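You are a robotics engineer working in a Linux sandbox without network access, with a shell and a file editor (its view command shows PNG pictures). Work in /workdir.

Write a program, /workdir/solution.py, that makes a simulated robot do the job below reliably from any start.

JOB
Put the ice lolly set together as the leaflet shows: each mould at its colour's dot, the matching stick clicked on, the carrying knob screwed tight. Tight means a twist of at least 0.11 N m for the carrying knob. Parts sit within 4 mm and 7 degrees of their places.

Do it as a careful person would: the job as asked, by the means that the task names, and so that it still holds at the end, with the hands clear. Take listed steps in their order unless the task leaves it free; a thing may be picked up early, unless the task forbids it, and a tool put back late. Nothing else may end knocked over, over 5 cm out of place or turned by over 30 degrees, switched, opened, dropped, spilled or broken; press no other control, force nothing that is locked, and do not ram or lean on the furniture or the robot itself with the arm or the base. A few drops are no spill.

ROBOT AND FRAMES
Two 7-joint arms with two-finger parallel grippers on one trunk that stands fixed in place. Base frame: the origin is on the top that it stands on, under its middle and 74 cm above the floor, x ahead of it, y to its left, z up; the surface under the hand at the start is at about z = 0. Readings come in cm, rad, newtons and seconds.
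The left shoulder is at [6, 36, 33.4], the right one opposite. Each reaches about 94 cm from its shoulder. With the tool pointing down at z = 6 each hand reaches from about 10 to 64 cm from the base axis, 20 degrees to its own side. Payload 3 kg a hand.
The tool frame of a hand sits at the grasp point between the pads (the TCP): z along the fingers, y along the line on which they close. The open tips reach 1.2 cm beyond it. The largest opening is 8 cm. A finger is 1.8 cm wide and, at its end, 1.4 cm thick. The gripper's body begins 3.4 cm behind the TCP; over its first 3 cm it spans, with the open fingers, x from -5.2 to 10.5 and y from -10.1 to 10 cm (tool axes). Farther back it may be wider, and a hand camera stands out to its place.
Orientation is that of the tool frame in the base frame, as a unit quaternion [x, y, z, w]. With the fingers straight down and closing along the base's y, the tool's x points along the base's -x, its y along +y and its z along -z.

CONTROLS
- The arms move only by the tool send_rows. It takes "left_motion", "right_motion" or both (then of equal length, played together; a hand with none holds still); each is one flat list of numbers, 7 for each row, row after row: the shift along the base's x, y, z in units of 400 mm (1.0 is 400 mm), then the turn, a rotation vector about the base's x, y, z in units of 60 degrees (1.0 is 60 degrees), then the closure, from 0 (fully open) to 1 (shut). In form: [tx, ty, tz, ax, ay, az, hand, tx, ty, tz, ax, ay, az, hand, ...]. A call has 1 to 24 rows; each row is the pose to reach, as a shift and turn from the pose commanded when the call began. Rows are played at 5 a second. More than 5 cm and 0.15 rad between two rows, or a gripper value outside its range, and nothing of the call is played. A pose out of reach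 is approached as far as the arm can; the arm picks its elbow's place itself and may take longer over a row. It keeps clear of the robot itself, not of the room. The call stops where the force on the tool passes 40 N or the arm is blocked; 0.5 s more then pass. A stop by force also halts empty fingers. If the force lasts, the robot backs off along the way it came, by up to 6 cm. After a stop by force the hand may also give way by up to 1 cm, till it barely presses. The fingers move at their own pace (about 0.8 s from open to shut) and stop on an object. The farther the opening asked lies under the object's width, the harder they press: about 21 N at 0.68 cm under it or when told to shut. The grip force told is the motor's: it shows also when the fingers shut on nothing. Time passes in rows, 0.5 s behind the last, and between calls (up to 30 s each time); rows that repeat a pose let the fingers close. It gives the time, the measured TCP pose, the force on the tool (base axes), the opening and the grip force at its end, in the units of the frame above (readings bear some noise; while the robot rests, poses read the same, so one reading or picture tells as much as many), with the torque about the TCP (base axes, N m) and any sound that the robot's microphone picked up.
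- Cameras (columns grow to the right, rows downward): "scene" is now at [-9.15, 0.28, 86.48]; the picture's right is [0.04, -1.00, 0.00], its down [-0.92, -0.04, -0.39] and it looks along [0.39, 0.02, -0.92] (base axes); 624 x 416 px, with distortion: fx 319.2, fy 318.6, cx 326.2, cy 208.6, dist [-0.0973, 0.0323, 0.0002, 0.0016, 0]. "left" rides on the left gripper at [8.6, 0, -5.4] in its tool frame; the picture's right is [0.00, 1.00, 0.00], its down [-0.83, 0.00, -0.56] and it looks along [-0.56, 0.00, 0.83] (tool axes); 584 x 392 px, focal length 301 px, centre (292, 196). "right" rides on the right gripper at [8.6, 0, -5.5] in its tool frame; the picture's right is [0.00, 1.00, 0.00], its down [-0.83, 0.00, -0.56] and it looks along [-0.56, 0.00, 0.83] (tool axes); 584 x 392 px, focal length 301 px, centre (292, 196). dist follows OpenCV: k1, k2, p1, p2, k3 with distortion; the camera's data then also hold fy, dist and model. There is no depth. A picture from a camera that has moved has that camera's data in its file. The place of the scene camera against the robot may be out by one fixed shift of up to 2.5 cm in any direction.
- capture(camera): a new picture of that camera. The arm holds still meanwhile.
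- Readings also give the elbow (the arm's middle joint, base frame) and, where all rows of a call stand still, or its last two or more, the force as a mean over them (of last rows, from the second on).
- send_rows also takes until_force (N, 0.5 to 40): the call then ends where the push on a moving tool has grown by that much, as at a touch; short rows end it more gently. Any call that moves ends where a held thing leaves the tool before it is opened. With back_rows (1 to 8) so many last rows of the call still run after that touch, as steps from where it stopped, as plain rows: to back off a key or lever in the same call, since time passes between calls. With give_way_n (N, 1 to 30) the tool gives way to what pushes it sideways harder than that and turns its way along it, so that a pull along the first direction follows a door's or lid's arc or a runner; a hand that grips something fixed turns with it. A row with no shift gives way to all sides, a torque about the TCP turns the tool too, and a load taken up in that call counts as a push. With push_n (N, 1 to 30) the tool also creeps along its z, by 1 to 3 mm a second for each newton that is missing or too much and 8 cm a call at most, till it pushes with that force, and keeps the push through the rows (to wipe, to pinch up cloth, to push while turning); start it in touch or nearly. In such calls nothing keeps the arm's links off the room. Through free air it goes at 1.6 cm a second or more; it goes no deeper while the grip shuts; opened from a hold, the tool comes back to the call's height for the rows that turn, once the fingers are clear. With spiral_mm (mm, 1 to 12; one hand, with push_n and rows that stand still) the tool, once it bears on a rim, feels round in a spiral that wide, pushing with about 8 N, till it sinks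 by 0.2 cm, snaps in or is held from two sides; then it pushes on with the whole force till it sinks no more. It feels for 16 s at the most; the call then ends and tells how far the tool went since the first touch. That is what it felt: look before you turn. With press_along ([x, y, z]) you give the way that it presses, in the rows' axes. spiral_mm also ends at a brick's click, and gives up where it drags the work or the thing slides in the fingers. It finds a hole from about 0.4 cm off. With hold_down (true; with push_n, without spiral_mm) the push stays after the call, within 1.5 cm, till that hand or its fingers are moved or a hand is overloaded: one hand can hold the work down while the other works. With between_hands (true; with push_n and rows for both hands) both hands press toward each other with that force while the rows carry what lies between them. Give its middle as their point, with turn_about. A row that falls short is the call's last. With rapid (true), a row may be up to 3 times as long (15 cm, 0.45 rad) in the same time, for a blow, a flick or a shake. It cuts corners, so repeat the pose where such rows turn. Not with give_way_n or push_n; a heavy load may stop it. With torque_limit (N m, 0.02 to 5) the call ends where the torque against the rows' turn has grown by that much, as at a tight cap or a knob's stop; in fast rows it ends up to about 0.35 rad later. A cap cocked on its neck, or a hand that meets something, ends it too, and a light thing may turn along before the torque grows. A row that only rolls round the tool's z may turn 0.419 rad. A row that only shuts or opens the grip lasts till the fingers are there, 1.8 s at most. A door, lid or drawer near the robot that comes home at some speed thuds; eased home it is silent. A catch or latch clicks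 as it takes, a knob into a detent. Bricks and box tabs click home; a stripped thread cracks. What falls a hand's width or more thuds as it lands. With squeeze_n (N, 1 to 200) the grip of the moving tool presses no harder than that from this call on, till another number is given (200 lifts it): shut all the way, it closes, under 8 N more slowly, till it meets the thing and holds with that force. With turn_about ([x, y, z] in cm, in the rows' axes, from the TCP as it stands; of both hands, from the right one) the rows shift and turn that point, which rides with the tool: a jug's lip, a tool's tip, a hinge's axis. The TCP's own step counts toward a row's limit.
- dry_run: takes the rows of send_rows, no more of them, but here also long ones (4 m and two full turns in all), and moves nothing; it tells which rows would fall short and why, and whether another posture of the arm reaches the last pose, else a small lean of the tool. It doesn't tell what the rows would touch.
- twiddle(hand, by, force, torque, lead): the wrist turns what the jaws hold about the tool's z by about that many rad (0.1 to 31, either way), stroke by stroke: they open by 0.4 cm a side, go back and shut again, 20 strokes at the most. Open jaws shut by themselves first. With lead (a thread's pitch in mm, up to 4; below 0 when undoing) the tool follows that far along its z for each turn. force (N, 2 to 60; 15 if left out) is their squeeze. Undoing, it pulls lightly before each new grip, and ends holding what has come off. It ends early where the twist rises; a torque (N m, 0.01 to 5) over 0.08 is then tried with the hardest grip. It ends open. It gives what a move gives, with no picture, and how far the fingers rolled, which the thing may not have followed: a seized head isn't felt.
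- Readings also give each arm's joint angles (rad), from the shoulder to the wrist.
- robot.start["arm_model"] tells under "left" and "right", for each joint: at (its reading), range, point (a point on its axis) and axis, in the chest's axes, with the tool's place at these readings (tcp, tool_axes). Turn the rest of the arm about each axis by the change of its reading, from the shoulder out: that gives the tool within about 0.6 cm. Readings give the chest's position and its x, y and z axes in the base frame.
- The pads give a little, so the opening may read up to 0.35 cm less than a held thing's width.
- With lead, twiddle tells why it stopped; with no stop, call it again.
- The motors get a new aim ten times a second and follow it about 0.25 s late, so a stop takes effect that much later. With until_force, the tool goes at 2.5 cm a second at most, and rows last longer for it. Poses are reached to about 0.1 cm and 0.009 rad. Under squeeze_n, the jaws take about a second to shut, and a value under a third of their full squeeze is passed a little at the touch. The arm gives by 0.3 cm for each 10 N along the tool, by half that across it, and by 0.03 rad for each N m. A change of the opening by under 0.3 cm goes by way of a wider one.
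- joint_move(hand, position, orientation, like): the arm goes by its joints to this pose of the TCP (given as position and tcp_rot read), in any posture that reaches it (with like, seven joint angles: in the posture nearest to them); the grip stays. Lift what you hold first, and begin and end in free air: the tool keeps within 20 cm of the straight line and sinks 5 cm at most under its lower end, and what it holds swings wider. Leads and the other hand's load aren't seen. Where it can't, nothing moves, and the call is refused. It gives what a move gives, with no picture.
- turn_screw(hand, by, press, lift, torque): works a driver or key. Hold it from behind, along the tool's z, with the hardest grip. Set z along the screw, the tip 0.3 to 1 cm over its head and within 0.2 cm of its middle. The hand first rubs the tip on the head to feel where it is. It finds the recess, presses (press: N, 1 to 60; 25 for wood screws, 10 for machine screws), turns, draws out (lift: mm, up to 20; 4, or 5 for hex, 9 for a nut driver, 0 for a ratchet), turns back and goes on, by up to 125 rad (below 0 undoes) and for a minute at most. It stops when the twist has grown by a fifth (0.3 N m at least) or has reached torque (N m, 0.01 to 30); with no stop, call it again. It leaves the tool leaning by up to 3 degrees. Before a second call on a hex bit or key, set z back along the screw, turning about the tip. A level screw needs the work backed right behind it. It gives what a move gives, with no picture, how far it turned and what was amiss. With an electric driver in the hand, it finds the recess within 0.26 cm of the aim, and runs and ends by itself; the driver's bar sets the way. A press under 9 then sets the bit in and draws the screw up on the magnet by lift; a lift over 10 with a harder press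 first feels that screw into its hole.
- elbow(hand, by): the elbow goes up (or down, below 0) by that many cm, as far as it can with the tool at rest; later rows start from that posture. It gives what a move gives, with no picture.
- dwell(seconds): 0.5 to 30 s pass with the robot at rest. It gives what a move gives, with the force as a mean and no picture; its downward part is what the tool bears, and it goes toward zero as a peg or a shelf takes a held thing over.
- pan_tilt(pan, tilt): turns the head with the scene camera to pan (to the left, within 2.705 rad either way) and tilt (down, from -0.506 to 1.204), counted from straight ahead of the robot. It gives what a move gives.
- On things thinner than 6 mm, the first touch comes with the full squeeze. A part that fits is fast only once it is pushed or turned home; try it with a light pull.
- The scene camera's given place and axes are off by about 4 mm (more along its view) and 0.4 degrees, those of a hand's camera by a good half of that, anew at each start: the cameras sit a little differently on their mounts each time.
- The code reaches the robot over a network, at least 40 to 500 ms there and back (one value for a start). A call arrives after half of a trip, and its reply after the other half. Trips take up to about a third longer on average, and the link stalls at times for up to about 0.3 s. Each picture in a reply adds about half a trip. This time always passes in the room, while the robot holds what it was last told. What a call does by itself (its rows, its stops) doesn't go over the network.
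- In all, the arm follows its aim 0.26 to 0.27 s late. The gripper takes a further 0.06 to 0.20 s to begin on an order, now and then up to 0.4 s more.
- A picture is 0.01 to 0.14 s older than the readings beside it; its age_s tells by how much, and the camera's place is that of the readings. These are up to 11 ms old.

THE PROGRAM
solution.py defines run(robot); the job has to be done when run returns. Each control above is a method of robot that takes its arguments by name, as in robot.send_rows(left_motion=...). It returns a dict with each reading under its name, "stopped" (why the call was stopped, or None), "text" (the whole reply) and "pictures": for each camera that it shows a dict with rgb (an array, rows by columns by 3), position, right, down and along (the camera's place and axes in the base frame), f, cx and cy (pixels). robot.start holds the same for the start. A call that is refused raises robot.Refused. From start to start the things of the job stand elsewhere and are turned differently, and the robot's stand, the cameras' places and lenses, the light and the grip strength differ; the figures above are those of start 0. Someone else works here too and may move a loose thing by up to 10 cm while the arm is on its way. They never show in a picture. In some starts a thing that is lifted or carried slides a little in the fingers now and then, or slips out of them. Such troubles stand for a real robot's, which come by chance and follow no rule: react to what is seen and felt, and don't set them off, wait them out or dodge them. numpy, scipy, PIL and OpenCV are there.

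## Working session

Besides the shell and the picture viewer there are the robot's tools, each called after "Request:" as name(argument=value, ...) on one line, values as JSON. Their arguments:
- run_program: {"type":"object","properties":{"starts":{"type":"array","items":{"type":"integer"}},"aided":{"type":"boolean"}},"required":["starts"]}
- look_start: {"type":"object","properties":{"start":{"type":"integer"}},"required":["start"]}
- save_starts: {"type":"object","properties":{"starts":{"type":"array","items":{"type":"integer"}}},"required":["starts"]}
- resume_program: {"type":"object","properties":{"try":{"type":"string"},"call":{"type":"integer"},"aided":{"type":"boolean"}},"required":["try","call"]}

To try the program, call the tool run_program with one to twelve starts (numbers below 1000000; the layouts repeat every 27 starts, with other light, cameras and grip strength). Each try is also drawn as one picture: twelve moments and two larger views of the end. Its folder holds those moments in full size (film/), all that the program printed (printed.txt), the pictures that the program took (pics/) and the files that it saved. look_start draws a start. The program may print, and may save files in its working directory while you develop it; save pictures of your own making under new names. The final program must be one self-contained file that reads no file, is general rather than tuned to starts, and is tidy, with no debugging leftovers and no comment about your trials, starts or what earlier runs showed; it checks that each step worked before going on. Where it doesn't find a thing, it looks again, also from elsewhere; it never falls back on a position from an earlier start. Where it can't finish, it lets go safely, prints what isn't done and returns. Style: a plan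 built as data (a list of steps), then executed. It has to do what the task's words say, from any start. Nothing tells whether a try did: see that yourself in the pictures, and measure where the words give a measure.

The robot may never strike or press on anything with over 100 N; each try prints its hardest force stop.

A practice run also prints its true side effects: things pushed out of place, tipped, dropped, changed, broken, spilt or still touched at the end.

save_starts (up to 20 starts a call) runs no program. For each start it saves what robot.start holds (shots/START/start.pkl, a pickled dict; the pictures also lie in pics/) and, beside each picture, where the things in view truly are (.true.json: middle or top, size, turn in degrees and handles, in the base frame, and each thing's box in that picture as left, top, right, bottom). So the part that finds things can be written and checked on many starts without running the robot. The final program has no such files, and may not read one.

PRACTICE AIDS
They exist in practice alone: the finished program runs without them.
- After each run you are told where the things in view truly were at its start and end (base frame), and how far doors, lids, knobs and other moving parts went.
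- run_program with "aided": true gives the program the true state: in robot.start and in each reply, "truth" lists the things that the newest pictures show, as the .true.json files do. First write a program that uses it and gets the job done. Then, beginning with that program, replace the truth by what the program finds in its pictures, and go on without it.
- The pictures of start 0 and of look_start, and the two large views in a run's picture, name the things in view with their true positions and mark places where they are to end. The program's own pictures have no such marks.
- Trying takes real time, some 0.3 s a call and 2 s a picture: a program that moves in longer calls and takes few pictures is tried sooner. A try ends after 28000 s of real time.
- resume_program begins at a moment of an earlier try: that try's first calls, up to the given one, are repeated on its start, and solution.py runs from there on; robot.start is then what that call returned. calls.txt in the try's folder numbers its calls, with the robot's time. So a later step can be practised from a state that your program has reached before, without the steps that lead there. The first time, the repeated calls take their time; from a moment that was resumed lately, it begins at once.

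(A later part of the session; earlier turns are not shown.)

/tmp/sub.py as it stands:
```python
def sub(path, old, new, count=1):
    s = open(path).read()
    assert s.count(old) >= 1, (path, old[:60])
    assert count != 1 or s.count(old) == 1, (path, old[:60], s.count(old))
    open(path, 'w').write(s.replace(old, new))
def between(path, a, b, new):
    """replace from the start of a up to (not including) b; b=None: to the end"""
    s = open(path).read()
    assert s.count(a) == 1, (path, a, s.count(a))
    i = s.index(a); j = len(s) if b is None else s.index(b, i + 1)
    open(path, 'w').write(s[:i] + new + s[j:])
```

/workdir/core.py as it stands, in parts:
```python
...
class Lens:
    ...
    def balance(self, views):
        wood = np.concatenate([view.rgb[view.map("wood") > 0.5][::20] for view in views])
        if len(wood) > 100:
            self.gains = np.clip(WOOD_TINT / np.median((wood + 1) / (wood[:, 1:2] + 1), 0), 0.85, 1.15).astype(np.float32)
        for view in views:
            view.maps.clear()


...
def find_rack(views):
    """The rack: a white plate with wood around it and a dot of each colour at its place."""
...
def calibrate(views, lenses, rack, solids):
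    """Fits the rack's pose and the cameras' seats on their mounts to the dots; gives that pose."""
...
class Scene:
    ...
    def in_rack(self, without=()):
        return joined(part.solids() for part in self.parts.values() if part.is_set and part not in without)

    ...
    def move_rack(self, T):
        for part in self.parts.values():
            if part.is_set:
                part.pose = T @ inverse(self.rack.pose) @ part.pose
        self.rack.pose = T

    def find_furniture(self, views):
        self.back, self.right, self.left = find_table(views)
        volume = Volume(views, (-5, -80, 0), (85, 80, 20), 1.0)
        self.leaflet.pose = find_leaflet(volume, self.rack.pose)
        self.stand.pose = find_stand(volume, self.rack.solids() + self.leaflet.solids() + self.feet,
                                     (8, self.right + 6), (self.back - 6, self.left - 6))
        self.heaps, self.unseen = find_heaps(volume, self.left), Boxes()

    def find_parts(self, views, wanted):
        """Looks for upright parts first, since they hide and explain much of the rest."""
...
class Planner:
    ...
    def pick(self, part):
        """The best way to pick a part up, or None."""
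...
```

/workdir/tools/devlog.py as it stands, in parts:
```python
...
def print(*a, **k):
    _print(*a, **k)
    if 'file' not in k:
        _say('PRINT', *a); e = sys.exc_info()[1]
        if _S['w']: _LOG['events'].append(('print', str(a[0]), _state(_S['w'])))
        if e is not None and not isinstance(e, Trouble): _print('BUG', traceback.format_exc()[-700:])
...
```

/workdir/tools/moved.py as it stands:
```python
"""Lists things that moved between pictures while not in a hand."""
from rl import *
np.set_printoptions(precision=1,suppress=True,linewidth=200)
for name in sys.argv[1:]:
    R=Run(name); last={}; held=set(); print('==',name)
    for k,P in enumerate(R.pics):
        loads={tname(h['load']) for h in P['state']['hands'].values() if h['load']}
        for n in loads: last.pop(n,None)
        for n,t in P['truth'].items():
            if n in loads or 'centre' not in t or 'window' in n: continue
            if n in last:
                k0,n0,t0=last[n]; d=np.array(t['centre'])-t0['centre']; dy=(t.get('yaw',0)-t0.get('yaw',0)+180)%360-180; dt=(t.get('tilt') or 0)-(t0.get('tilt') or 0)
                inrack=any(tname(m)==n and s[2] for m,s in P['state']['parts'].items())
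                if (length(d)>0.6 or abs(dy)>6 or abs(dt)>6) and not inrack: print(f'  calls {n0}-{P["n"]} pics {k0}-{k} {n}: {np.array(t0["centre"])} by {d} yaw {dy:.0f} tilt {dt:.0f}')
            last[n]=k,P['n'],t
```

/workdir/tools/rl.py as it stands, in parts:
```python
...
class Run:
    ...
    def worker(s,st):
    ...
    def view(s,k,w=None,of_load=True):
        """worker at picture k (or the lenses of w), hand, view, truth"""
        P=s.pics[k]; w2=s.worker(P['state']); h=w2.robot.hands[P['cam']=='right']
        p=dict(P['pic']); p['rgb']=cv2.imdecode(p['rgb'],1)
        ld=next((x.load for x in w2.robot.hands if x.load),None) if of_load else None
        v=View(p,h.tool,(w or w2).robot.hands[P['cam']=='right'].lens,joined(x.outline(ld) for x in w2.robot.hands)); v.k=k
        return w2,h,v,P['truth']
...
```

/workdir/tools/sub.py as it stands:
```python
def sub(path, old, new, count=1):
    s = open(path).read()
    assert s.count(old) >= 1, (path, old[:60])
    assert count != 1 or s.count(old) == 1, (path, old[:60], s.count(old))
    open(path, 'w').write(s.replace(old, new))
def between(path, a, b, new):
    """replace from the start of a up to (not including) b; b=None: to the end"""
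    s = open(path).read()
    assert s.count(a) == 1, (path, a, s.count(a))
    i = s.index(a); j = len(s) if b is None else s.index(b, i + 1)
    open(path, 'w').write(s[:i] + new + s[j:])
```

Request:
run_program(starts=[5,7,8,10,12,13,16,18,20,21,22,25], aided=true)

```text
start 5: the program ran to its end; ended at 1614 s after 662 calls; force stops 0; side effects: none; picture: runs/022_start5/film.png
truly, at the start (base frame, cm): lolly rack middle [30.3, 0.4, 3.2], turned -70.0 degrees; red lolly mould middle [34.4, 27.7, 4.5], turned -86.0 degrees; orange lolly mould middle [41.3, 36.0, 4.5], turned -86.0 degrees; yellow lolly mould middle [34.9, 19.9, 4.5], turned -86.0 degrees; green lolly mould middle [42.4, 20.4, 4.5], turned -86.0 degrees; blue lolly mould middle [33.8, 35.5, 4.5], turned -86.0 degrees; purple lolly mould middle [41.9, 28.2, 4.5], turned -86.0 degrees; red lolly stick middle [43.6, -40.7, 3.0], turned 32.0 degrees; yellow lolly stick middle [44.3, -35.4, 1.9], turned -61.0 degrees; green lolly stick middle [31.0, -20.0, 5.9], turned -105.0 degrees; blue lolly stick middle [38.7, -22.0, 5.9], turned -105.0 degrees; purple lolly stick middle [29.0, -27.6, 5.9], turned -105.0 degrees; carrying knob middle [21.8, 20.8, 5.2], turned -99.0 degrees; green t-shirt middle [61.2, 41.7, 3.2]; lolly leaflet middle [61.3, -5.4, 13.3], turned -91.0 degrees; drying stand middle [32.9, -28.6, 3.4], turned -105.0 degrees
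truly, at the end (base frame, cm): lolly rack middle [30.2, 0.2, 3.2], turned -72.0 degrees; red lolly mould middle [31.2, 8.0, 4.5], turned -72.0 degrees; orange lolly mould middle [33.5, 1.3, 4.5], turned 108.0 degrees; yellow lolly mould middle [35.7, -5.7, 4.5], turned -72.0 degrees; green lolly mould middle [24.7, 6.0, 4.5], turned -71.0 degrees; blue lolly mould middle [27.0, -0.9, 4.5], turned -72.0 degrees; purple lolly mould middle [29.2, -7.8, 4.5], turned -72.0 degrees; red lolly stick middle [31.2, 8.0, 7.6], turned -72.0 degrees; orange lolly stick middle [33.5, 1.2, 7.7], turned 108.0 degrees; yellow lolly stick middle [35.7, -5.8, 7.6], turned 109.0 degrees; green lolly stick middle [24.8, 5.9, 7.7], turned 108.0 degrees; blue lolly stick middle [27.0, -1.0, 7.6], turned 108.0 degrees; purple lolly stick middle [29.2, -7.9, 7.6], turned -72.0 degrees; carrying knob middle [30.2, 0.2, 10.3], turned -12.0 degrees
truly, parts that move: second window sash turns from 0 (shut) to 80 (open) degrees: 0 at the start, 0 to 0 on the way, 0 at the end
Trying to click the orange stick on: the orange mould is not where it was.
Trying to click the orange stick on: the orange mould is not where it was.
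Trying to click the orange stick on: the orange mould is not where it was.
Trying to click the orange stick on: the orange mould is not where it was.
The lolly set is put together.
calls 662 pics 146 cpu 234

start 7: the program ran to its end; ended at 1053 s after 512 calls; force stops 0; side effects: none; picture: runs/022_start7/film.png
truly, at the start (base frame, cm): lolly rack middle [28.5, 6.1, 3.2], turned -10.0 degrees; red lolly mould middle [34.5, 33.5, 4.5], turned -90.0 degrees; orange lolly mould middle [53.1, 38.2, 4.0], turned 111.0 degrees; yellow lolly mould middle [34.5, 25.7, 4.5], turned -90.0 degrees; green lolly mould middle [42.0, 25.7, 4.5], turned -90.0 degrees; blue lolly mould middle [34.5, 41.3, 4.5], turned -90.0 degrees; purple lolly mould middle [42.0, 33.5, 4.5], turned -90.0 degrees; red lolly stick middle [53.1, -20.3, 1.9], turned -130.0 degrees; orange lolly stick middle [21.9, -27.9, 3.0], turned 134.0 degrees; yellow lolly stick middle [42.1, -19.1, 5.9], turned -83.0 degrees; green lolly stick middle [33.2, -12.3, 5.9], turned -83.0 degrees; blue lolly stick middle [41.1, -11.3, 5.9], turned -83.0 degrees; purple lolly stick middle [34.1, -20.1, 5.9], turned -83.0 degrees; green t-shirt middle [61.1, 46.7, 3.2]; mould block middle [34.5, 33.5, 1.1], turned -90.0 degrees; orange t-shirt middle [61.8, -35.3, 3.6]
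truly, at the end (base frame, cm): lolly rack middle [28.3, 6.0, 3.2], turned -10.0 degrees; red lolly mould middle [21.7, 10.5, 4.5], turned 170.0 degrees; orange lolly mould middle [28.8, 9.4, 4.5], turned 170.0 degrees; yellow lolly mould middle [36.0, 8.0, 4.5], turned -10.0 degrees; green lolly mould middle [20.6, 3.8, 4.5], turned -10.0 degrees; blue lolly mould middle [27.7, 2.6, 4.5], turned -10.0 degrees; purple lolly mould middle [34.7, 1.4, 4.5], turned 170.0 degrees; red lolly stick middle [21.7, 10.5, 7.6], turned 171.0 degrees; orange lolly stick middle [28.7, 9.4, 7.6], turned 170.0 degrees; yellow lolly stick middle [36.0, 8.0, 7.6], turned 170.0 degrees; green lolly stick middle [20.7, 3.8, 7.6], turned 170.0 degrees; blue lolly stick middle [27.8, 2.6, 7.6], turned 171.0 degrees; purple lolly stick middle [34.8, 1.4, 7.6], turned 171.0 degrees; carrying knob middle [28.3, 6.0, 10.3], turned -38.0 degrees
truly, parts that move: second window sash turns from 0 (shut) to 80 (open) degrees: 0 at the start, 0 to 0 on the way, 0 at the end; second window handle turns from 0 (shut) to 90 (open) degrees: 0 at the start, 0 to 0 on the way, 0 at the end
Trying to click the orange stick on: the orange stick is not where it was.
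Trying to click the red stick on: there is less room than it seemed.
The lolly set is put together.
calls 512 pics 99 cpu 167

start 8: the program ran to its end; ended at 1838 s after 947 calls; force stops 0; side effects: none; picture: runs/022_start8/film.png
truly, at the start (base frame, cm): lolly rack middle [30.2, -4.4, 3.2], turned -86.0 degrees; red lolly mould middle [34.5, 23.5, 4.5], turned -90.0 degrees; orange lolly mould middle [33.4, 43.5, 4.0], turned 26.0 degrees; yellow lolly mould middle [34.5, 15.7, 4.5], turned -90.0 degrees; green lolly mould middle [42.0, 15.7, 4.5], turned -90.0 degrees; blue lolly mould middle [34.5, 31.3, 4.5], turned -90.0 degrees; purple lolly mould middle [42.0, 23.5, 4.5], turned -90.0 degrees; orange lolly stick middle [23.0, -46.7, 1.9], turned -24.0 degrees; yellow lolly stick middle [38.5, -31.5, 5.9], turned -90.0 degrees; green lolly stick middle [30.5, -23.7, 5.9], turned -90.0 degrees; blue lolly stick middle [42.9, -12.9, 1.9], turned -63.0 degrees; purple lolly stick middle [30.5, -31.5, 5.9], turned -90.0 degrees; carrying knob middle [19.7, 28.9, 5.2], turned -100.0 degrees; lolly leaflet middle [61.0, -7.8, 13.3], turned -87.0 degrees; drying stand middle [34.5, -31.5, 3.4], turned -90.0 degrees; orange t-shirt middle [61.8, -45.3, 3.6]
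truly, at the end (base frame, cm): lolly rack middle [30.1, -4.5, 3.2], turned -93.0 degrees; red lolly mould middle [33.9, 2.5, 4.5], turned -93.0 degrees; orange lolly mould middle [33.6, -4.7, 4.5], turned -93.0 degrees; yellow lolly mould middle [33.2, -12.0, 4.5], turned -93.0 degrees; green lolly mould middle [27.0, 2.8, 4.5], turned -93.0 degrees; blue lolly mould middle [26.7, -4.4, 4.5], turned -93.0 degrees; purple lolly mould middle [26.3, -11.5, 4.5], turned -93.0 degrees; red lolly stick middle [33.9, 2.4, 7.6], turned 87.0 degrees; orange lolly stick middle [30.3, 18.0, 4.1], turned 130.0 degrees; yellow lolly stick middle [33.2, -12.0, 7.6], turned -92.0 degrees; green lolly stick middle [27.0, 2.8, 7.6], turned 86.0 degrees; blue lolly stick middle [26.7, -4.5, 7.7], turned 88.0 degrees; purple lolly stick middle [26.3, -11.6, 7.6], turned -93.0 degrees; carrying knob middle [30.1, -4.5, 10.3], turned -88.0 degrees
truly, parts that move: second window sash turns from 0 (shut) to 80 (open) degrees: 0 at the start, 0 to 0 on the way, 0 at the end
Trying to click the orange stick on: it did not come away.
Trying to click the orange stick on: there is no grip that an arm can reach.
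Trying to click the orange stick on: there is no grip that an arm can reach.
Trying to click the orange stick on: it did not come away.
Trying to click the orange stick on: there is no grip that an arm can reach.
Trying to click the orange stick on: there is no grip that an arm can reach.
Trying to click the orange stick on: there is no grip that an arm can reach.
Trying to click the orange stick on: no way for the right arm.
Trying to start the carrying knob on its stud: it did not go into its seat.
Trying to click the orange stick on: there is no grip that an arm can reach.
Trying to click the orange stick on: no way for the right arm.
Trying to click the orange stick on: there is no grip that an arm can reach.
Trying to click the orange stick on: there is no grip that an arm can reach.
Trying to click the orange stick on: there is no grip that an arm can reach.
Trying to click the orange stick on: there is no grip that an arm can reach.
Trying to click the orange stick on: there is no grip that an arm can reach.
Trying to click the orange stick on: there is no grip that an arm can reach.
Trying to click the orange stick on: there is no grip that an arm can reach.
Trying to click the orange stick on: there is no grip that an arm can reach.
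Trying to click the orange stick on: there is no grip that an arm can reach.
Trying to click the orange stick on: there is no grip that an arm can reach.
Trying to click the orange stick on: there is no grip that an arm can reach.
Trying to click the orange stick on: it did not come away.
Trying to click the orange stick on: the orange mould is not where it was.
Trying to click the orange stick on: the orange mould is not where it was.
Not done: click the orange stick on.
calls 947 pics 202 cpu 471

start 10: the program ran to its end; ended at 987 s after 477 calls; force stops 0; side effects: none; picture: runs/022_start10/film.png
truly, at the start (base frame, cm): lolly rack middle [22.3, -0.6, 3.2], turned 70.0 degrees; red lolly mould middle [34.5, 28.5, 4.5], turned -90.0 degrees; orange lolly mould middle [42.0, 36.3, 4.5], turned -90.0 degrees; yellow lolly mould middle [34.5, 20.7, 4.5], turned -90.0 degrees; green lolly mould middle [42.0, 20.7, 4.5], turned -90.0 degrees; blue lolly mould middle [34.5, 36.3, 4.5], turned -90.0 degrees; purple lolly mould middle [42.0, 28.5, 4.5], turned -90.0 degrees; red lolly stick middle [41.6, -35.7, 5.9], turned -70.0 degrees; orange lolly stick middle [34.0, -38.4, 5.9], turned -70.0 degrees; yellow lolly stick middle [46.2, -22.7, 3.0], turned -149.0 degrees; green lolly stick middle [28.8, -23.7, 5.9], turned -70.0 degrees; blue lolly stick middle [27.8, -13.3, 3.0], turned -137.0 degrees; purple lolly stick middle [31.4, -31.1, 5.9], turned -70.0 degrees; carrying knob middle [20.4, 22.1, 5.2], turned 14.0 degrees; green t-shirt middle [61.1, 41.7, 3.2]; orange t-shirt middle [61.8, -40.3, 3.6]
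truly, at the end (base frame, cm): lolly rack middle [21.9, -0.8, 3.2], turned 65.0 degrees; red lolly mould middle [15.7, -5.9, 4.5], turned -115.0 degrees; orange lolly mould middle [18.8, 0.7, 4.5], turned -115.0 degrees; yellow lolly mould middle [21.8, 7.2, 4.5], turned 65.0 degrees; green lolly mould middle [22.0, -8.7, 4.5], turned -115.0 degrees; blue lolly mould middle [25.0, -2.3, 4.5], turned -115.0 degrees; purple lolly mould middle [28.0, 4.3, 4.5], turned -114.0 degrees; red lolly stick middle [15.7, -6.0, 7.7], turned 66.0 degrees; orange lolly stick middle [18.8, 0.7, 7.7], turned -115.0 degrees; yellow lolly stick middle [21.8, 7.3, 7.7], turned 65.0 degrees; green lolly stick middle [22.0, -8.7, 7.7], turned -114.0 degrees; blue lolly stick middle [25.0, -2.3, 7.7], turned 65.0 degrees; purple lolly stick middle [28.0, 4.3, 7.6], turned -113.0 degrees; carrying knob middle [21.9, -0.8, 10.3], turned -32.0 degrees
truly, parts that move: second window sash turns from 0 (shut) to 80 (open) degrees: 0 at the start, 0 to 0 on the way, 0 at the end
The lolly set is put together.
calls 477 pics 85 cpu 112

start 12: the program ran to its end; ended at 1115 s after 515 calls; force stops 0; side effects: none; picture: runs/022_start12/film.png
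truly, at the start (base frame, cm): lolly rack middle [28.4, 3.0, 3.2], turned 170.0 degrees; red lolly mould middle [34.5, 28.5, 4.5], turned -90.0 degrees; orange lolly mould middle [36.4, 47.4, 4.0], turned 122.0 degrees; yellow lolly mould middle [34.5, 20.7, 4.5], turned -90.0 degrees; green lolly mould middle [42.0, 20.7, 4.5], turned -90.0 degrees; blue lolly mould middle [34.5, 36.3, 4.5], turned -90.0 degrees; purple lolly mould middle [42.0, 28.5, 4.5], turned -90.0 degrees; red lolly stick middle [26.4, -51.5, 1.9], turned 94.0 degrees; orange lolly stick middle [30.5, -34.3, 5.9], turned -90.0 degrees; yellow lolly stick middle [38.5, -26.5, 5.9], turned -90.0 degrees; green lolly stick middle [20.5, -24.9, 1.9], turned -133.0 degrees; blue lolly stick middle [38.5, -18.7, 5.9], turned -90.0 degrees; purple lolly stick middle [20.3, -31.7, 1.9], turned 57.0 degrees; carrying knob middle [21.9, 24.5, 5.2], turned 157.0 degrees; lolly leaflet middle [58.6, -0.5, 13.3], turned -91.0 degrees; orange t-shirt middle [61.8, -40.3, 3.6]
truly, at the end (base frame, cm): lolly rack middle [28.1, 2.6, 3.2], turned 169.0 degrees; red lolly mould middle [34.5, -2.2, 4.5], turned -11.0 degrees; orange lolly mould middle [27.4, -0.8, 4.5], turned -11.0 degrees; yellow lolly mould middle [20.3, 0.5, 4.5], turned -11.0 degrees; green lolly mould middle [35.8, 4.5, 4.5], turned -11.0 degrees; blue lolly mould middle [28.8, 5.8, 4.5], turned -11.0 degrees; purple lolly mould middle [21.6, 7.3, 4.5], turned 169.0 degrees; red lolly stick middle [34.5, -2.2, 7.6], turned -12.0 degrees; orange lolly stick middle [27.3, -0.8, 7.6], turned 169.0 degrees; yellow lolly stick middle [20.3, 0.5, 7.6], turned 169.0 degrees; green lolly stick middle [35.8, 4.5, 7.7], turned -10.0 degrees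; blue lolly stick middle [28.8, 5.8, 7.6], turned 169.0 degrees; purple lolly stick middle [21.6, 7.3, 7.6], turned 169.0 degrees; carrying knob middle [28.1, 2.6, 10.3], turned 98.0 degrees
truly, parts that move: second window sash turns from 0 (shut) to 80 (open) degrees: 0 at the start, 0 to 0 on the way, 0 at the end
Trying to click the orange stick on: the orange stick is not where it was.
The lolly set is put together.
calls 515 pics 103 cpu 155

start 13: the program did not end by itself; ended at 453 s after 240 calls; force stops 0; side effects: none; picture: runs/022_start13/film.png
truly, at the start (base frame, cm): lolly rack middle [33.0, 3.5, 3.2], turned -163.0 degrees; red lolly mould middle [34.5, 28.5, 4.5], turned -90.0 degrees; orange lolly mould middle [37.2, 43.0, 4.0], turned 107.0 degrees; yellow lolly mould middle [34.5, 20.7, 4.5], turned -90.0 degrees; green lolly mould middle [42.0, 20.7, 4.5], turned -90.0 degrees; blue lolly mould middle [34.5, 36.3, 4.5], turned -90.0 degrees; purple lolly mould middle [42.0, 28.5, 4.5], turned -90.0 degrees; red lolly stick middle [32.9, -53.9, 1.9], turned -171.0 degrees; orange lolly stick middle [19.8, -33.6, 2.2], turned -32.0 degrees; yellow lolly stick middle [39.3, -21.7, 5.9], turned -92.0 degrees; green lolly stick middle [20.2, -21.1, 3.0], turned 80.0 degrees; blue lolly stick middle [39.6, -13.9, 5.9], turned -92.0 degrees; purple lolly stick middle [20.9, -26.4, 2.2], turned -96.0 degrees; carrying knob middle [27.0, 28.5, 5.7], turned 90.0 degrees; orange t-shirt middle [61.8, -40.3, 3.6]; green t-shirt middle [61.2, 41.7, 3.2]
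truly, at the end (base frame, cm): lolly rack middle [32.8, 3.5, 3.2], turned -164.0 degrees; red lolly mould middle [40.6, 2.3, 4.5], turned -164.0 degrees; orange lolly mould middle [33.7, 0.2, 4.5], turned 16.0 degrees; yellow lolly mould middle [26.9, -1.8, 4.5], turned -164.0 degrees; green lolly mould middle [38.7, 8.8, 4.5], turned -164.0 degrees; blue lolly mould middle [31.9, 6.9, 4.5], turned 16.0 degrees; purple lolly mould middle [24.9, 4.8, 4.5], turned -164.0 degrees; red lolly stick middle [32.9, -53.9, 1.9], turned -171.0 degrees; orange lolly stick middle [19.8, -33.6, 2.2], turned -32.0 degrees; yellow lolly stick middle [26.9, -1.8, 7.6], turned 16.0 degrees; green lolly stick middle [20.2, -21.1, 3.0], turned 80.0 degrees; blue lolly stick middle [39.6, -13.9, 5.9], turned -92.0 degrees; purple lolly stick middle [20.9, -26.4, 2.2], turned -96.0 degrees; carrying knob middle [27.0, 28.5, 5.7], turned 90.0 degrees; lolly leaflet middle [60.9, -1.1, 13.3], turned -87.0 degrees; drying stand middle [35.3, -21.6, 3.4], turned -92.0 degrees
truly, parts that move: second window sash turns from 0 (shut) to 80 (open) degrees: 0 at the start, 0 to 0 on the way, 0 at the end
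Trying to set the orange mould at its dot: it did not go into its seat.
Trying to click the yellow stick on: the yellow stick is not where it was.
Trying to click the yellow stick on: the rack is not where it was.

start 16: the program ran to its end; ended at 1051 s after 499 calls; force stops 0; side effects: none; picture: runs/022_start16/film.png
truly, at the start (base frame, cm): lolly rack middle [25.5, -4.0, 3.2], turned -90.0 degrees; red lolly mould middle [29.5, 23.5, 4.5], turned -90.0 degrees; orange lolly mould middle [37.0, 31.3, 4.5], turned -90.0 degrees; yellow lolly mould middle [29.5, 15.7, 4.5], turned -90.0 degrees; green lolly mould middle [37.8, -3.6, 4.0], turned -80.0 degrees; blue lolly mould middle [29.5, 31.3, 4.5], turned -90.0 degrees; purple lolly mould middle [37.0, 23.5, 4.5], turned -90.0 degrees; red lolly stick middle [34.8, -38.7, 5.9], turned -93.0 degrees; yellow lolly stick middle [35.2, -30.9, 5.9], turned -93.0 degrees; green lolly stick middle [16.7, -22.8, 1.9], turned -167.0 degrees; blue lolly stick middle [35.5, -23.1, 5.9], turned -93.0 degrees; purple lolly stick middle [27.2, -30.5, 5.9], turned -93.0 degrees; carrying knob middle [12.0, 18.6, 5.2], turned 25.0 degrees; lolly leaflet middle [55.5, -0.5, 13.3], turned -91.0 degrees; orange t-shirt middle [56.8, -45.3, 3.6]; green t-shirt middle [56.2, 36.7, 3.2]
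truly, at the end (base frame, cm): lolly rack middle [25.5, -3.8, 3.2], turned -100.0 degrees; red lolly mould middle [30.1, 2.7, 4.5], turned -100.0 degrees; orange lolly mould middle [28.8, -4.5, 4.5], turned -100.0 degrees; yellow lolly mould middle [27.6, -11.6, 4.5], turned -100.0 degrees; green lolly mould middle [23.4, 4.0, 4.5], turned 80.0 degrees; blue lolly mould middle [22.1, -3.1, 4.5], turned 80.0 degrees; purple lolly mould middle [20.9, -10.3, 4.5], turned -100.0 degrees; red lolly stick middle [30.1, 2.8, 7.6], turned -100.0 degrees; orange lolly stick middle [28.8, -4.6, 7.6], turned 80.0 degrees; yellow lolly stick middle [27.6, -11.7, 7.6], turned -100.0 degrees; green lolly stick middle [23.4, 4.1, 7.6], turned -100.0 degrees; blue lolly stick middle [22.1, -3.1, 7.7], turned 80.0 degrees; purple lolly stick middle [20.9, -10.3, 7.6], turned -100.0 degrees; carrying knob middle [25.5, -3.8, 10.3], turned 80.0 degrees
truly, parts that move: second window sash turns from 0 (shut) to 80 (open) degrees: 0 at the start, 0 to 0 on the way, 0 at the end
Trying to set the green mould at its dot: it did not go into its seat.
Trying to click the orange stick on: it has slid in the fingers.
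The lolly set is put together.
calls 499 pics 85 cpu 152

start 18: the program ran to its end; ended at 892 s after 468 calls; force stops 0; side effects: none; picture: runs/022_start18/film.png
truly, at the start (base frame, cm): lolly rack middle [32.9, 2.2, 3.2], turned -31.0 degrees; red lolly mould middle [34.5, 28.5, 4.5], turned -90.0 degrees; orange lolly mould middle [28.6, 46.9, 4.0], turned -156.0 degrees; yellow lolly mould middle [34.5, 20.7, 4.5], turned -90.0 degrees; green lolly mould middle [42.0, 20.7, 4.5], turned -90.0 degrees; blue lolly mould middle [34.5, 36.3, 4.5], turned -90.0 degrees; purple lolly mould middle [42.0, 28.5, 4.5], turned -90.0 degrees; red lolly stick middle [45.6, -44.5, 1.9], turned -20.0 degrees; orange lolly stick middle [24.6, -41.2, 3.0], turned -119.0 degrees; yellow lolly stick middle [41.7, -24.7, 5.9], turned -95.0 degrees; green lolly stick middle [16.0, -20.9, 1.9], turned -106.0 degrees; blue lolly stick middle [42.5, -16.9, 5.9], turned -95.0 degrees; purple lolly stick middle [23.7, -25.9, 3.0], turned -44.0 degrees; carrying knob middle [21.8, 33.5, 5.2], turned 107.0 degrees; orange t-shirt middle [61.8, -40.3, 3.6]; lolly leaflet middle [60.5, -1.5, 13.3], turned -92.0 degrees
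truly, at the end (base frame, cm): lolly rack middle [32.6, 2.5, 3.2], turned -39.0 degrees; red lolly mould middle [29.2, 9.8, 4.5], turned 141.0 degrees; orange lolly mould middle [34.8, 5.2, 4.5], turned -39.0 degrees; yellow lolly mould middle [40.5, 0.6, 4.5], turned -39.0 degrees; green lolly mould middle [24.8, 4.4, 4.5], turned -39.0 degrees; blue lolly mould middle [30.5, -0.2, 4.5], turned -39.0 degrees; purple lolly mould middle [36.0, -4.7, 4.5], turned 141.0 degrees; red lolly stick middle [29.3, 9.7, 7.6], turned -39.0 degrees; orange lolly stick middle [34.9, 5.1, 7.6], turned 142.0 degrees; yellow lolly stick middle [40.5, 0.5, 7.6], turned 141.0 degrees; green lolly stick middle [24.8, 4.4, 7.6], turned -39.0 degrees; blue lolly stick middle [30.5, -0.2, 7.7], turned -39.0 degrees; purple lolly stick middle [36.0, -4.7, 7.7], turned 141.0 degrees; carrying knob middle [32.6, 2.5, 10.3], turned -29.0 degrees
The lolly set is put together.
calls 468 pics 89 cpu 118

start 20: the program ran to its end; ended at 1121 s after 622 calls; force stops 0; side effects: none; picture: runs/022_start20/film.png
truly, at the start (base frame, cm): lolly rack middle [24.8, 5.0, 3.2], turned 14.0 degrees; red lolly mould middle [29.5, 28.5, 4.5], turned -90.0 degrees; orange lolly mould middle [36.6, 42.9, 4.0], turned -102.0 degrees; yellow lolly mould middle [29.5, 20.7, 4.5], turned -90.0 degrees; green lolly mould middle [37.0, 20.7, 4.5], turned -90.0 degrees; blue lolly mould middle [29.5, 36.3, 4.5], turned -90.0 degrees; purple lolly mould middle [37.0, 28.5, 4.5], turned -90.0 degrees; red lolly stick middle [46.1, -39.0, 2.2], turned -84.0 degrees; orange lolly stick middle [27.9, -33.5, 5.9], turned -92.0 degrees; yellow lolly stick middle [42.1, -20.9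, 1.9], turned 129.0 degrees; green lolly stick middle [28.3, -17.9, 5.9], turned -92.0 degrees; blue lolly stick middle [42.4, 11.0, 1.9], turned 171.0 degrees; purple lolly stick middle [28.1, -25.7, 5.9], turned -92.0 degrees; carrying knob middle [14.2, 24.9, 5.2], turned 107.0 degrees; lolly leaflet middle [54.8, 3.4, 13.3], turned -90.0 degrees; drying stand middle [32.1, -25.8, 3.4], turned -92.0 degrees
truly, at the end (base frame, cm): lolly rack middle [25.0, 4.9, 3.2], turned 13.0 degrees; red lolly mould middle [17.2, 6.7, 4.5], turned -167.0 degrees; orange lolly mould middle [24.3, 8.2, 4.5], turned 13.0 degrees; yellow lolly mould middle [31.3, 9.8, 4.5], turned -168.0 degrees; green lolly mould middle [18.8, 0.0, 4.5], turned 13.0 degrees; blue lolly mould middle [25.8, 1.5, 4.5], turned 13.0 degrees; purple lolly mould middle [32.8, 3.1, 4.5], turned -167.0 degrees; red lolly stick middle [17.3, 6.7, 7.6], turned -167.0 degrees; orange lolly stick middle [24.3, 8.2, 7.6], turned -167.0 degrees; yellow lolly stick middle [42.1, -20.9, 1.9], turned 129.0 degrees; green lolly stick middle [18.9, 0.0, 7.6], turned -167.0 degrees; blue lolly stick middle [25.7, 1.5, 7.6], turned 13.0 degrees; purple lolly stick middle [32.9, 3.1, 7.6], turned -166.0 degrees; carrying knob middle [25.0, 4.9, 10.3], turned 34.0 degrees; second window sash middle [80.4, 13.3, 75.0], turned to 0.0 degrees (shut 0.0, open 80.0)
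truly, parts that move: second window sash turns from 0 (shut) to 80 (open) degrees: 0 at the start, 0 to 0 on the way, 0 at the end
Trying to click the yellow stick on: there is no grip that an arm can reach.
Trying to click the yellow stick on: there is no grip that an arm can reach.
Trying to click the yellow stick on: there is no grip that an arm can reach.
Trying to click the yellow stick on: there is no grip that an arm can reach.
Trying to click the yellow stick on: there is no grip that an arm can reach.
Trying to click the yellow stick on: there is no grip that an arm can reach.
Trying to click the yellow stick on: there is no grip that an arm can reach.
Trying to click the yellow stick on: there is no grip that an arm can reach.
Trying to click the blue stick on: the fingers did not get all the way in.
Trying to start the carrying knob on its stud: the knob is not where it was.
Trying to click the yellow stick on: there is no grip that an arm can reach.
Trying to click the yellow stick on: there is no grip that an arm can reach.
Trying to click the yellow stick on: there is no grip that an arm can reach.
Trying to click the yellow stick on: there is no grip that an arm can reach.
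Trying to click the yellow stick on: there is no grip that an arm can reach.
Trying to click the yellow stick on: there is no grip that an arm can reach.
Trying to click the yellow stick on: there is no grip that an arm can reach.
Trying to click the yellow stick on: there is no grip that an arm can reach.
Trying to click the yellow stick on: there is no grip that an arm can reach.
Trying to click the yellow stick on: there is no grip that an arm can reach.
Trying to click the yellow stick on: there is no grip that an arm can reach.
Trying to click the yellow stick on: there is no grip that an arm can reach.
Trying to click the yellow stick on: there is no grip that an arm can reach.
Trying to click the yellow stick on: there is no grip that an arm can reach.
Trying to click the yellow stick on: there is no grip that an arm can reach.
Trying to click the yellow stick on: there is no grip that an arm can reach.
Not done: click the yellow stick on.
calls 622 pics 151 cpu 233

start 21: the program ran to its end; ended at 1000 s after 491 calls; force stops 0; side effects: none; picture: runs/022_start21/film.png
truly, at the start (base frame, cm): lolly rack middle [23.4, 0.0, 3.2], turned -31.0 degrees; red lolly mould middle [31.3, 29.2, 4.5], turned -88.0 degrees; orange lolly mould middle [38.6, 37.2, 4.5], turned -88.0 degrees; yellow lolly mould middle [31.5, 21.4, 4.5], turned -88.0 degrees; green lolly mould middle [42.5, 9.5, 4.0], turned -178.0 degrees; blue lolly mould middle [31.1, 37.0, 4.5], turned -88.0 degrees; purple lolly mould middle [38.8, 29.4, 4.5], turned -88.0 degrees; red lolly stick middle [43.7, -40.6, 1.9], turned 165.0 degrees; orange lolly stick middle [28.2, -47.4, 1.9], turned -93.0 degrees; yellow lolly stick middle [50.7, -22.8, 3.0],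 turned -120.0 degrees; green lolly stick middle [30.5, -18.7, 5.9], turned -90.0 degrees; blue lolly stick middle [50.2, -3.5, 3.0], turned -93.0 degrees; purple lolly stick middle [30.5, -26.5, 5.9], turned -90.0 degrees; carrying knob middle [19.1, 22.6, 5.2], turned -166.0 degrees; drying stand middle [34.5, -26.5, 3.4], turned -90.0 degrees; orange t-shirt middle [61.8, -40.3, 3.6]
truly, at the end (base frame, cm): lolly rack middle [23.2, 0.0, 3.2], turned -33.0 degrees; red lolly mould middle [19.0, 6.7, 4.5], turned 147.0 degrees; orange lolly mould middle [24.9, 2.8, 4.5], turned -33.0 degrees; yellow lolly mould middle [31.0, -1.1, 4.5], turned -33.0 degrees; green lolly mould middle [15.3, 1.0, 4.5], turned -33.0 degrees; blue lolly mould middle [21.3, -2.9, 4.5], turned 147.0 degrees; purple lolly mould middle [27.3, -6.7, 4.5], turned 147.0 degrees; red lolly stick middle [19.0, 6.7, 7.6], turned 148.0 degrees; orange lolly stick middle [25.0, 2.8, 7.7], turned 147.0 degrees; yellow lolly stick middle [31.1, -1.1, 7.7], turned 147.0 degrees; green lolly stick middle [15.3, 1.0, 7.7], turned -33.0 degrees; blue lolly stick middle [21.4, -3.0, 7.7], turned -33.0 degrees; purple lolly stick middle [27.4, -6.8, 7.6], turned 148.0 degrees; carrying knob middle [23.2, 0.0, 10.3], turned 66.0 degrees
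truly, parts that move: second window sash turns from 0 (shut) to 80 (open) degrees: 0 at the start, 0 to 0 on the way, 0 at the end
Trying to set the yellow mould at its dot: it did not go into its seat.
Trying to set the green mould at its dot: it did not go into its seat.
The lolly set is put together.
calls 491 pics 93 cpu 120

start 22: the program did not end by itself; ended at 322 s after 177 calls; force stops 0; side effects: none; picture: runs/022_start22/film.png
truly, at the start (base frame, cm): lolly rack middle [21.4, -1.1, 3.2], turned 18.0 degrees; red lolly mould middle [25.9, 27.0, 4.5], turned -95.0 degrees; orange lolly mould middle [41.9, 41.6, 4.0], turned -170.0 degrees; yellow lolly mould middle [25.3, 19.2, 4.5], turned -95.0 degrees; green lolly mould middle [32.7, 18.6, 4.5], turned -95.0 degrees; blue lolly mould middle [25.8, 48.0, 4.0], turned -9.0 degrees; purple lolly mould middle [33.4, 26.4, 4.5], turned -95.0 degrees; red lolly stick middle [41.9, -53.7, 3.0], turned -86.0 degrees; yellow lolly stick middle [46.7, -30.6, 3.0], turned 132.0 degrees; green lolly stick middle [24.8, -18.7, 5.9], turned -93.0 degrees; blue lolly stick middle [32.7, -19.1, 5.9], turned -93.0 degrees; purple lolly stick middle [24.4, -26.5, 5.9], turned -93.0 degrees; carrying knob middle [18.4, 27.6, 5.7], turned 85.0 degrees; lolly leaflet middle [56.2, 4.3, 13.3], turned -89.0 degrees; orange t-shirt middle [56.8, -40.3, 3.6]; green t-shirt middle [56.1, 41.7, 3.2]
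truly, at the end (base frame, cm): lolly rack middle [21.3, -1.1, 3.2], turned 18.0 degrees; red lolly mould middle [13.5, -0.1, 4.5], turned -162.0 degrees; orange lolly mould middle [20.2, 2.0, 4.5], turned -162.0 degrees; yellow lolly mould middle [27.2, 4.4, 4.5], turned 18.0 degrees; green lolly mould middle [31.0, 17.6, 4.5], turned -104.0 degrees; blue lolly mould middle [22.4, -4.2, 4.5], turned 18.0 degrees; purple lolly mould middle [29.2, -2.1, 4.5], turned -162.0 degrees; red lolly stick middle [41.9, -53.7, 3.0], turned -86.0 degrees; orange lolly stick middle [23.7, -55.9, 3.0], turned 85.0 degrees; yellow lolly stick middle [46.7, -30.6, 3.0], turned 132.0 degrees; green lolly stick middle [24.8, -18.7, 5.9], turned -93.0 degrees; blue lolly stick middle [32.7, -19.1, 5.9], turned -93.0 degrees; purple lolly stick middle [24.4, -26.5, 5.9], turned -93.0 degrees; carrying knob middle [18.1, 28.5, 5.7], turned 77.0 degrees; lolly leaflet middle [56.2, 4.3, 13.3], turned -89.0 degrees; drying stand middle [28.4, -26.7, 3.4], turned -93.0 degrees
truly, parts that move: second window sash turns from 0 (shut) to 80 (open) degrees: 0 at the start, 0 to 0 on the way, 0 at the end
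Trying to set the blue mould at its dot: it did not go into its seat.
Trying to set the green mould at its dot: the green mould is not where it was.

start 25: the program ran to its end; ended at 965 s after 452 calls; force stops 0; side effects: none; picture: runs/022_start25/film.png
truly, at the start (base frame, cm): lolly rack middle [27.2, -9.1, 3.2], turned -93.0 degrees; red lolly mould middle [34.5, 18.5, 4.5], turned -90.0 degrees; orange lolly mould middle [42.0, 26.3, 4.5], turned -90.0 degrees; yellow lolly mould middle [34.5, 10.7, 4.5], turned -90.0 degrees; green lolly mould middle [39.8, 3.7, 4.0], turned 6.0 degrees; blue lolly mould middle [34.5, 26.3, 4.5], turned -90.0 degrees; purple lolly mould middle [42.0, 18.5, 4.5], turned -90.0 degrees; red lolly stick middle [50.6, -51.2, 1.9], turned -136.0 degrees; orange lolly stick middle [29.2, -43.1, 5.9], turned -88.0 degrees; yellow lolly stick middle [48.6, -27.7, 1.9], turned 34.0 degrees; green lolly stick middle [28.7, -27.5, 5.9], turned -88.0 degrees; blue lolly stick middle [43.6, -18.0, 3.0], turned -41.0 degrees; purple lolly stick middle [28.9, -35.3, 5.9], turned -88.0 degrees; carrying knob middle [19.6, 19.5, 5.2], turned -123.0 degrees; drying stand middle [32.9, -35.2, 3.4], turned -88.0 degrees; lolly leaflet middle [61.4, -10.5, 13.3], turned -90.0 degrees
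truly, at the end (base frame, cm): lolly rack middle [27.0, -9.1, 3.2], turned -91.0 degrees; red lolly mould middle [30.6, -1.9, 4.5], turned 89.0 degrees; orange lolly mould middle [30.5, -9.1, 4.5], turned 90.0 degrees; yellow lolly mould middle [30.4, -16.3, 4.5], turned -91.0 degrees; green lolly mould middle [23.7, -1.9, 4.5], turned 89.0 degrees; blue lolly mould middle [23.7, -9.1, 4.5], turned -91.0 degrees; purple lolly mould middle [23.5, -16.2, 4.5], turned -91.0 degrees; red lolly stick middle [30.6, -1.8, 7.7], turned 90.0 degrees; orange lolly stick middle [30.5, -9.0, 7.6], turned -90.0 degrees; yellow lolly stick middle [30.4, -16.2, 7.6], turned -91.0 degrees; green lolly stick middle [23.7, -1.8, 7.6], turned 89.0 degrees; blue lolly stick middle [23.7, -9.1, 7.7], turned -91.0 degrees; purple lolly stick middle [23.5, -16.2, 7.7], turned 88.0 degrees; carrying knob middle [27.0, -9.1, 10.3], turned -38.0 degrees
truly, parts that move: second window sash turns from 0 (shut) to 80 (open) degrees: 0 at the start, 0 to 0 on the way, 0 at the end
The lolly set is put together.
calls 452 pics 84 cpu 128
```

```bash
cd /workdir; for s in 13 22; do echo == $s; ls runs/022_start$s; tail -3 runs/022_start$s/printed.txt; tail -4 runs/022_start$s/dev.txt | cut -c1-200; tail -2 runs/022_start$s/calls.txt | cut -c1-200; done; free -m; dmesg 2>/dev/null | tail -5; cat /sys/fs/cgroup/memory.events /sys/fs/cgroup/memory.max /sys/fs/cgroup/memory.peak 2>/dev/null; cat tools/ev.sh
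```

```text
== 13
calls.txt
dev.txt
film
film.png
pics
printed.txt
solution.py
Trying to set the orange mould at its dot: it did not go into its seat.
Trying to click the yellow stick on: the yellow stick is not where it was.
Trying to click the yellow stick on: the rack is not where it was.
[237 451s]    joint_move right [ 29.   -18.47  33.47] o 0.01 F [0.1, -0.1, -0.1] Tz -0.02     
[238 451s]   pic 61 right
[239 452s]    joint_move right [ 44.25 -10.04  32.77] o 0.01 F [-0.7, 0.3, 0.0] Tz 0.02     
[240 452s]   pic 62 right
239 452.5 s joint_move
240 452.6 s capture
== 22
calls.txt
dev.txt
film
film.png
pics
printed.txt
solution.py
Trying to set the blue mould at its dot: it did not go into its seat.
Trying to set the green mould at its dot: the green mould is not where it was.
[174 319s]    joint_move right [ 29.05 -18.5   33.43] o 3.88 F [0.2, -0.1, 0.1] Tz 0.02     
[175 319s]   pic 41 right
[176 321s]    joint_move right [ 44.22 -10.01  32.85] o 3.88 F [-1.1, 0.2, 0.2] Tz -0.03     
[177 321s]   pic 42 right
176 321.4 s joint_move
177 321.5 s capture
               total        used        free      shared  buff/cache   available
Mem:            3987         309        3611          13         286        3677
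Swap:              0           0           0
#!/bin/bash
# ev.sh RUN [from to]: events only, or all lines of calls from..to
f=/workdir/runs/$1/dev.txt
if [ -z "$2" ]; then grep -v '^\[[0-9]* [0-9]*s\]    \|\]   pic' $f | cut -c1-${W:-190}
else awk -v a=$2 -v b=$3 '{n=substr($1,2)+0; if(n>=a&&n<=b) print}' $f | sed "s/{'until_force': /uf/; s/send_rows/rows/; s/joint_move/jm/; s/stopped in row/row/; s/ hand)//" | cut -c1-${W:-190}; fi
```

```bash
cd /workdir && cat > /tmp/mem.py <<'EOF'
from rl import *
import tracemalloc, resource
R=Run('022_start5'); w=R.worker(R.pics[0]['state'])
views=[R.view(k,w)[2] for k in range(8)]
tracemalloc.start()
def rep(n):
    c,p=tracemalloc.get_traced_memory(); print(n,f'cur {c/1e6:.0f} peak {p/1e6:.0f} rss {resource.getrusage(0).ru_maxrss/1e3:.0f} t {time.process_time():.1f}'); tracemalloc.reset_peak()
sc=w.scene; rep('start')
for h in w.robot.hands: h.lens.balance([v for v in views if v.lens is h.lens])
rack=find_rack(views); rep('rack'); sc.move_rack(rack); sc.move_rack(calibrate(views,[h.lens for h in w.robot.hands],sc.rack.pose,sc.in_rack())); rep('cal')
sc.find_furniture(views); rep('furn'); sc.find_parts(views,list(sc.parts.values())); rep('parts')
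for n in ('yellow mould','red stick','knob'):
    w.planner.pick(sc.parts[n]); rep('pick '+n)
print([round(float(p.match),2) for p in sc.parts.values()])
EOF
./py /tmp/mem.py
```

```text
start cur 0 peak 0 rss 161 t 0.9
rack cur 88 peak 105 rss 273 t 3.1
cal cur 88 peak 88 rss 273 t 3.8
furn cur 103 peak 126 rss 305 t 5.6
parts cur 154 peak 364 rss 544 t 33.8
pick yellow mould cur 155 peak 194 rss 544 t 40.4
pick red stick cur 159 peak 202 rss 544 t 57.8
pick knob cur 164 peak 356 rss 616 t 71.5
[0.89, 0.85, 0.82, 0.89, 0.86, 0.9, 0.76, 0.86, 0.58, 0.86, 0.86, 0.87, 0.85]
```

```bash
cd /workdir && for s in 5 7 12 13 16 20 21 22; do echo == $s; grep -n "PRINT\|REFUSED\|route " runs/022_start$s/dev.txt | cut -d: -f2- | grep -v "no grip" | cut -c1-150; done; ./py tools/moved.py 022_start5 022_start7 022_start8 022_start10 022_start12 022_start16 022_start18 022_start20 022_start21 022_start25 2>&1 | cut -c1-170 | head -70
```

```text
== 5
[203 490s] route 15 (7.9s)
[244 586s] REFUSED joint_move it found no way there; nothing moved left [ 2.19 -0.24 -1.29  2.56  2.59  0.11  0.16] from [array([ 1.18, -0.08, -0.17, 
[246 590s] REFUSED joint_move it found no way there; nothing moved left [ 2.19 -0.24 -1.29  2.56  2.59  0.11  0.16] from [array([ 1.47, -0.36, -0.57, 
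[249 597s] PRINT Trying to click the orange stick on: the orange mould is not where it was.
[287 701s] PRINT Trying to click the orange stick on: the orange mould is not where it was.
[321 790s] REFUSED joint_move it found no way there; nothing moved left [ 0.2  -0.06 -0.    2.7  -0.    0.5  -1.9 ] from [array([ 0. , -0.6,  0. ,  1.
[326 800s] REFUSED joint_move it found no way there; nothing moved left [-1.73  0.25  2.24  2.74 -1.29 -0.31 -2.46] from [array([ 0.21, -0.06, -0.01, 
[326 800s] route 3 (3.2s)
[331 817s] PRINT Trying to click the orange stick on: the orange mould is not where it was.
[365 907s] REFUSED joint_move it found no way there; nothing moved left [ 0.2  -0.06 -0.    2.7  -0.    0.5  -1.9 ] from [array([-0. , -0.6,  0. ,  1.
[371 923s] REFUSED joint_move it found no way there; nothing moved left [-1.98  0.47  2.28  2.85 -1.93 -0.3  -2.08] from [array([-0.88,  0.2 ,  1.13, 
[373 926s] REFUSED joint_move it found no way there; nothing moved left [-0.96  0.88  1.45  2.65 -2.29  0.28 -1.92] from [array([-0.89,  0.25,  1.4 , 
[376 932s] PRINT Trying to click the orange stick on: the orange mould is not where it was.
[662 1614s] PRINT The lolly set is put together.
== 7
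[221 446s] PRINT Trying to click the orange stick on: the orange stick is not where it was.
[268 554s] PRINT Trying to click the red stick on: there is less room than it seemed.
[397 824s] REFUSED joint_move it found no way there; nothing moved right [ 0.53  0.29 -0.52  2.26  1.59  2.43 -1.52] from [array([ 0.97, -0.49, -0.21,
[397 824s] route 17 (7.6s)
[512 1052s] PRINT The lolly set is put together.
== 12
[228 483s] PRINT Trying to click the orange stick on: the orange stick is not where it was.
[275 600s] REFUSED joint_move it found no way there; nothing moved right [-0.68  0.21  0.42  2.54 -0.49  1.14 -0.24] from [array([ 0. , -0.6,  0. ,  1
[515 1115s] PRINT The lolly set is put together.
== 13
[74 148s] PRINT Trying to set the orange mould at its dot: it did not go into its seat.
[190 351s] PRINT Trying to click the yellow stick on: the yellow stick is not where it was.
[222 430s] PRINT Trying to click the yellow stick on: the rack is not where it was.
== 16
[160 334s] PRINT Trying to set the green mould at its dot: it did not go into its seat.
[219 460s] route 3 (2.8s)
[221 464s] REFUSED joint_move it found no way there; nothing moved right [ 1.37 -0.01 -1.11  2.77  0.99  0.04  1.25] from [array([ 0.01, -0.6 , -0.01,
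[221 464s] route 21 (23.2s)
[245 523s] PRINT Trying to click the orange stick on: it has slid in the fingers.
[499 1051s] PRINT The lolly set is put together.
== 20
[223 426s] route 3 (2.0s)
[231 444s] REFUSED joint_move it found no way there; nothing moved right [-0.12  0.18  0.03  2.69 -0.01  0.35 -0.25] from [array([ 0.01, -0.6 , -0.01,
[320 594s] PRINT Trying to click the blue stick on: the fingers did not get all the way in.
[386 713s] PRINT Trying to start the carrying knob on its stud: the knob is not where it was.
[622 1120s] PRINT Not done: click the yellow stick on.
== 21
[51 119s] PRINT Trying to set the yellow mould at its dot: it did not go into its seat.
[65 149s] REFUSED joint_move it found no way there; nothing moved left [ 0.02 -0.07 -0.06  2.74 -0.01  0.74 -1.57] from [array([ 0. , -0.6,  0. ,  1.9
[169 347s] PRINT Trying to set the green mould at its dot: it did not go into its seat.
[491 1000s] PRINT The lolly set is put together.
== 22
[141 264s] PRINT Trying to set the blue mould at its dot: it did not go into its seat.
[158 295s] PRINT Trying to set the green mould at its dot: the green mould is not where it was.
== 022_start5
  calls 166-173 pics 38-39 red lolly stick: [ 43.6 -40.7   3. ] by [ 0.6 -0.9  0. ] yaw -72 tilt 0
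== 022_start7
== 022_start8
  calls 198-209 pics 43-44 orange lolly stick: [ 23.  -46.7   1.9] by [-0.1  3.7  0. ] yaw 9 tilt 0
  calls 265-278 pics 62-63 orange lolly stick: [ 22.9 -43.    1.9] by [-1.3  0.3  0. ] yaw -10 tilt 0
  calls 757-772 pics 148-149 orange lolly stick: [ 21.6 -42.7   1.9] by [ 0.4 -0.5  0. ] yaw 4 tilt 0
== 022_start10
== 022_start12
== 022_start16
  calls 174-193 pics 37-41 lolly leaflet: [55.5 -0.5 13.3] by [ 0.7 -0.4  0. ] yaw 2 tilt 0
== 022_start18
  calls 396-459 pics 84-85 lolly rack: [32.7  2.5  3.2] by [-0.1  0.   0. ] yaw -7 tilt 0
== 022_start20
== 022_start21
  calls 69-76 pics 18-19 red lolly mould: [31.3 29.2  4.5] by [-0.6  0.   0. ] yaw 1 tilt 0
  calls 69-76 pics 18-19 blue lolly mould: [31.1 37.   4.5] by [-0.8 -0.1  0. ] yaw 1 tilt 0
  calls 69-76 pics 18-19 purple lolly mould: [38.8 29.4  4.5] by [-0.6  0.1  0. ] yaw 1 tilt 0
  calls 69-76 pics 18-19 mould block: [31.3 29.2  1.1] by [-0.7 -0.1  0. ] yaw 1 tilt 0
== 022_start25
```

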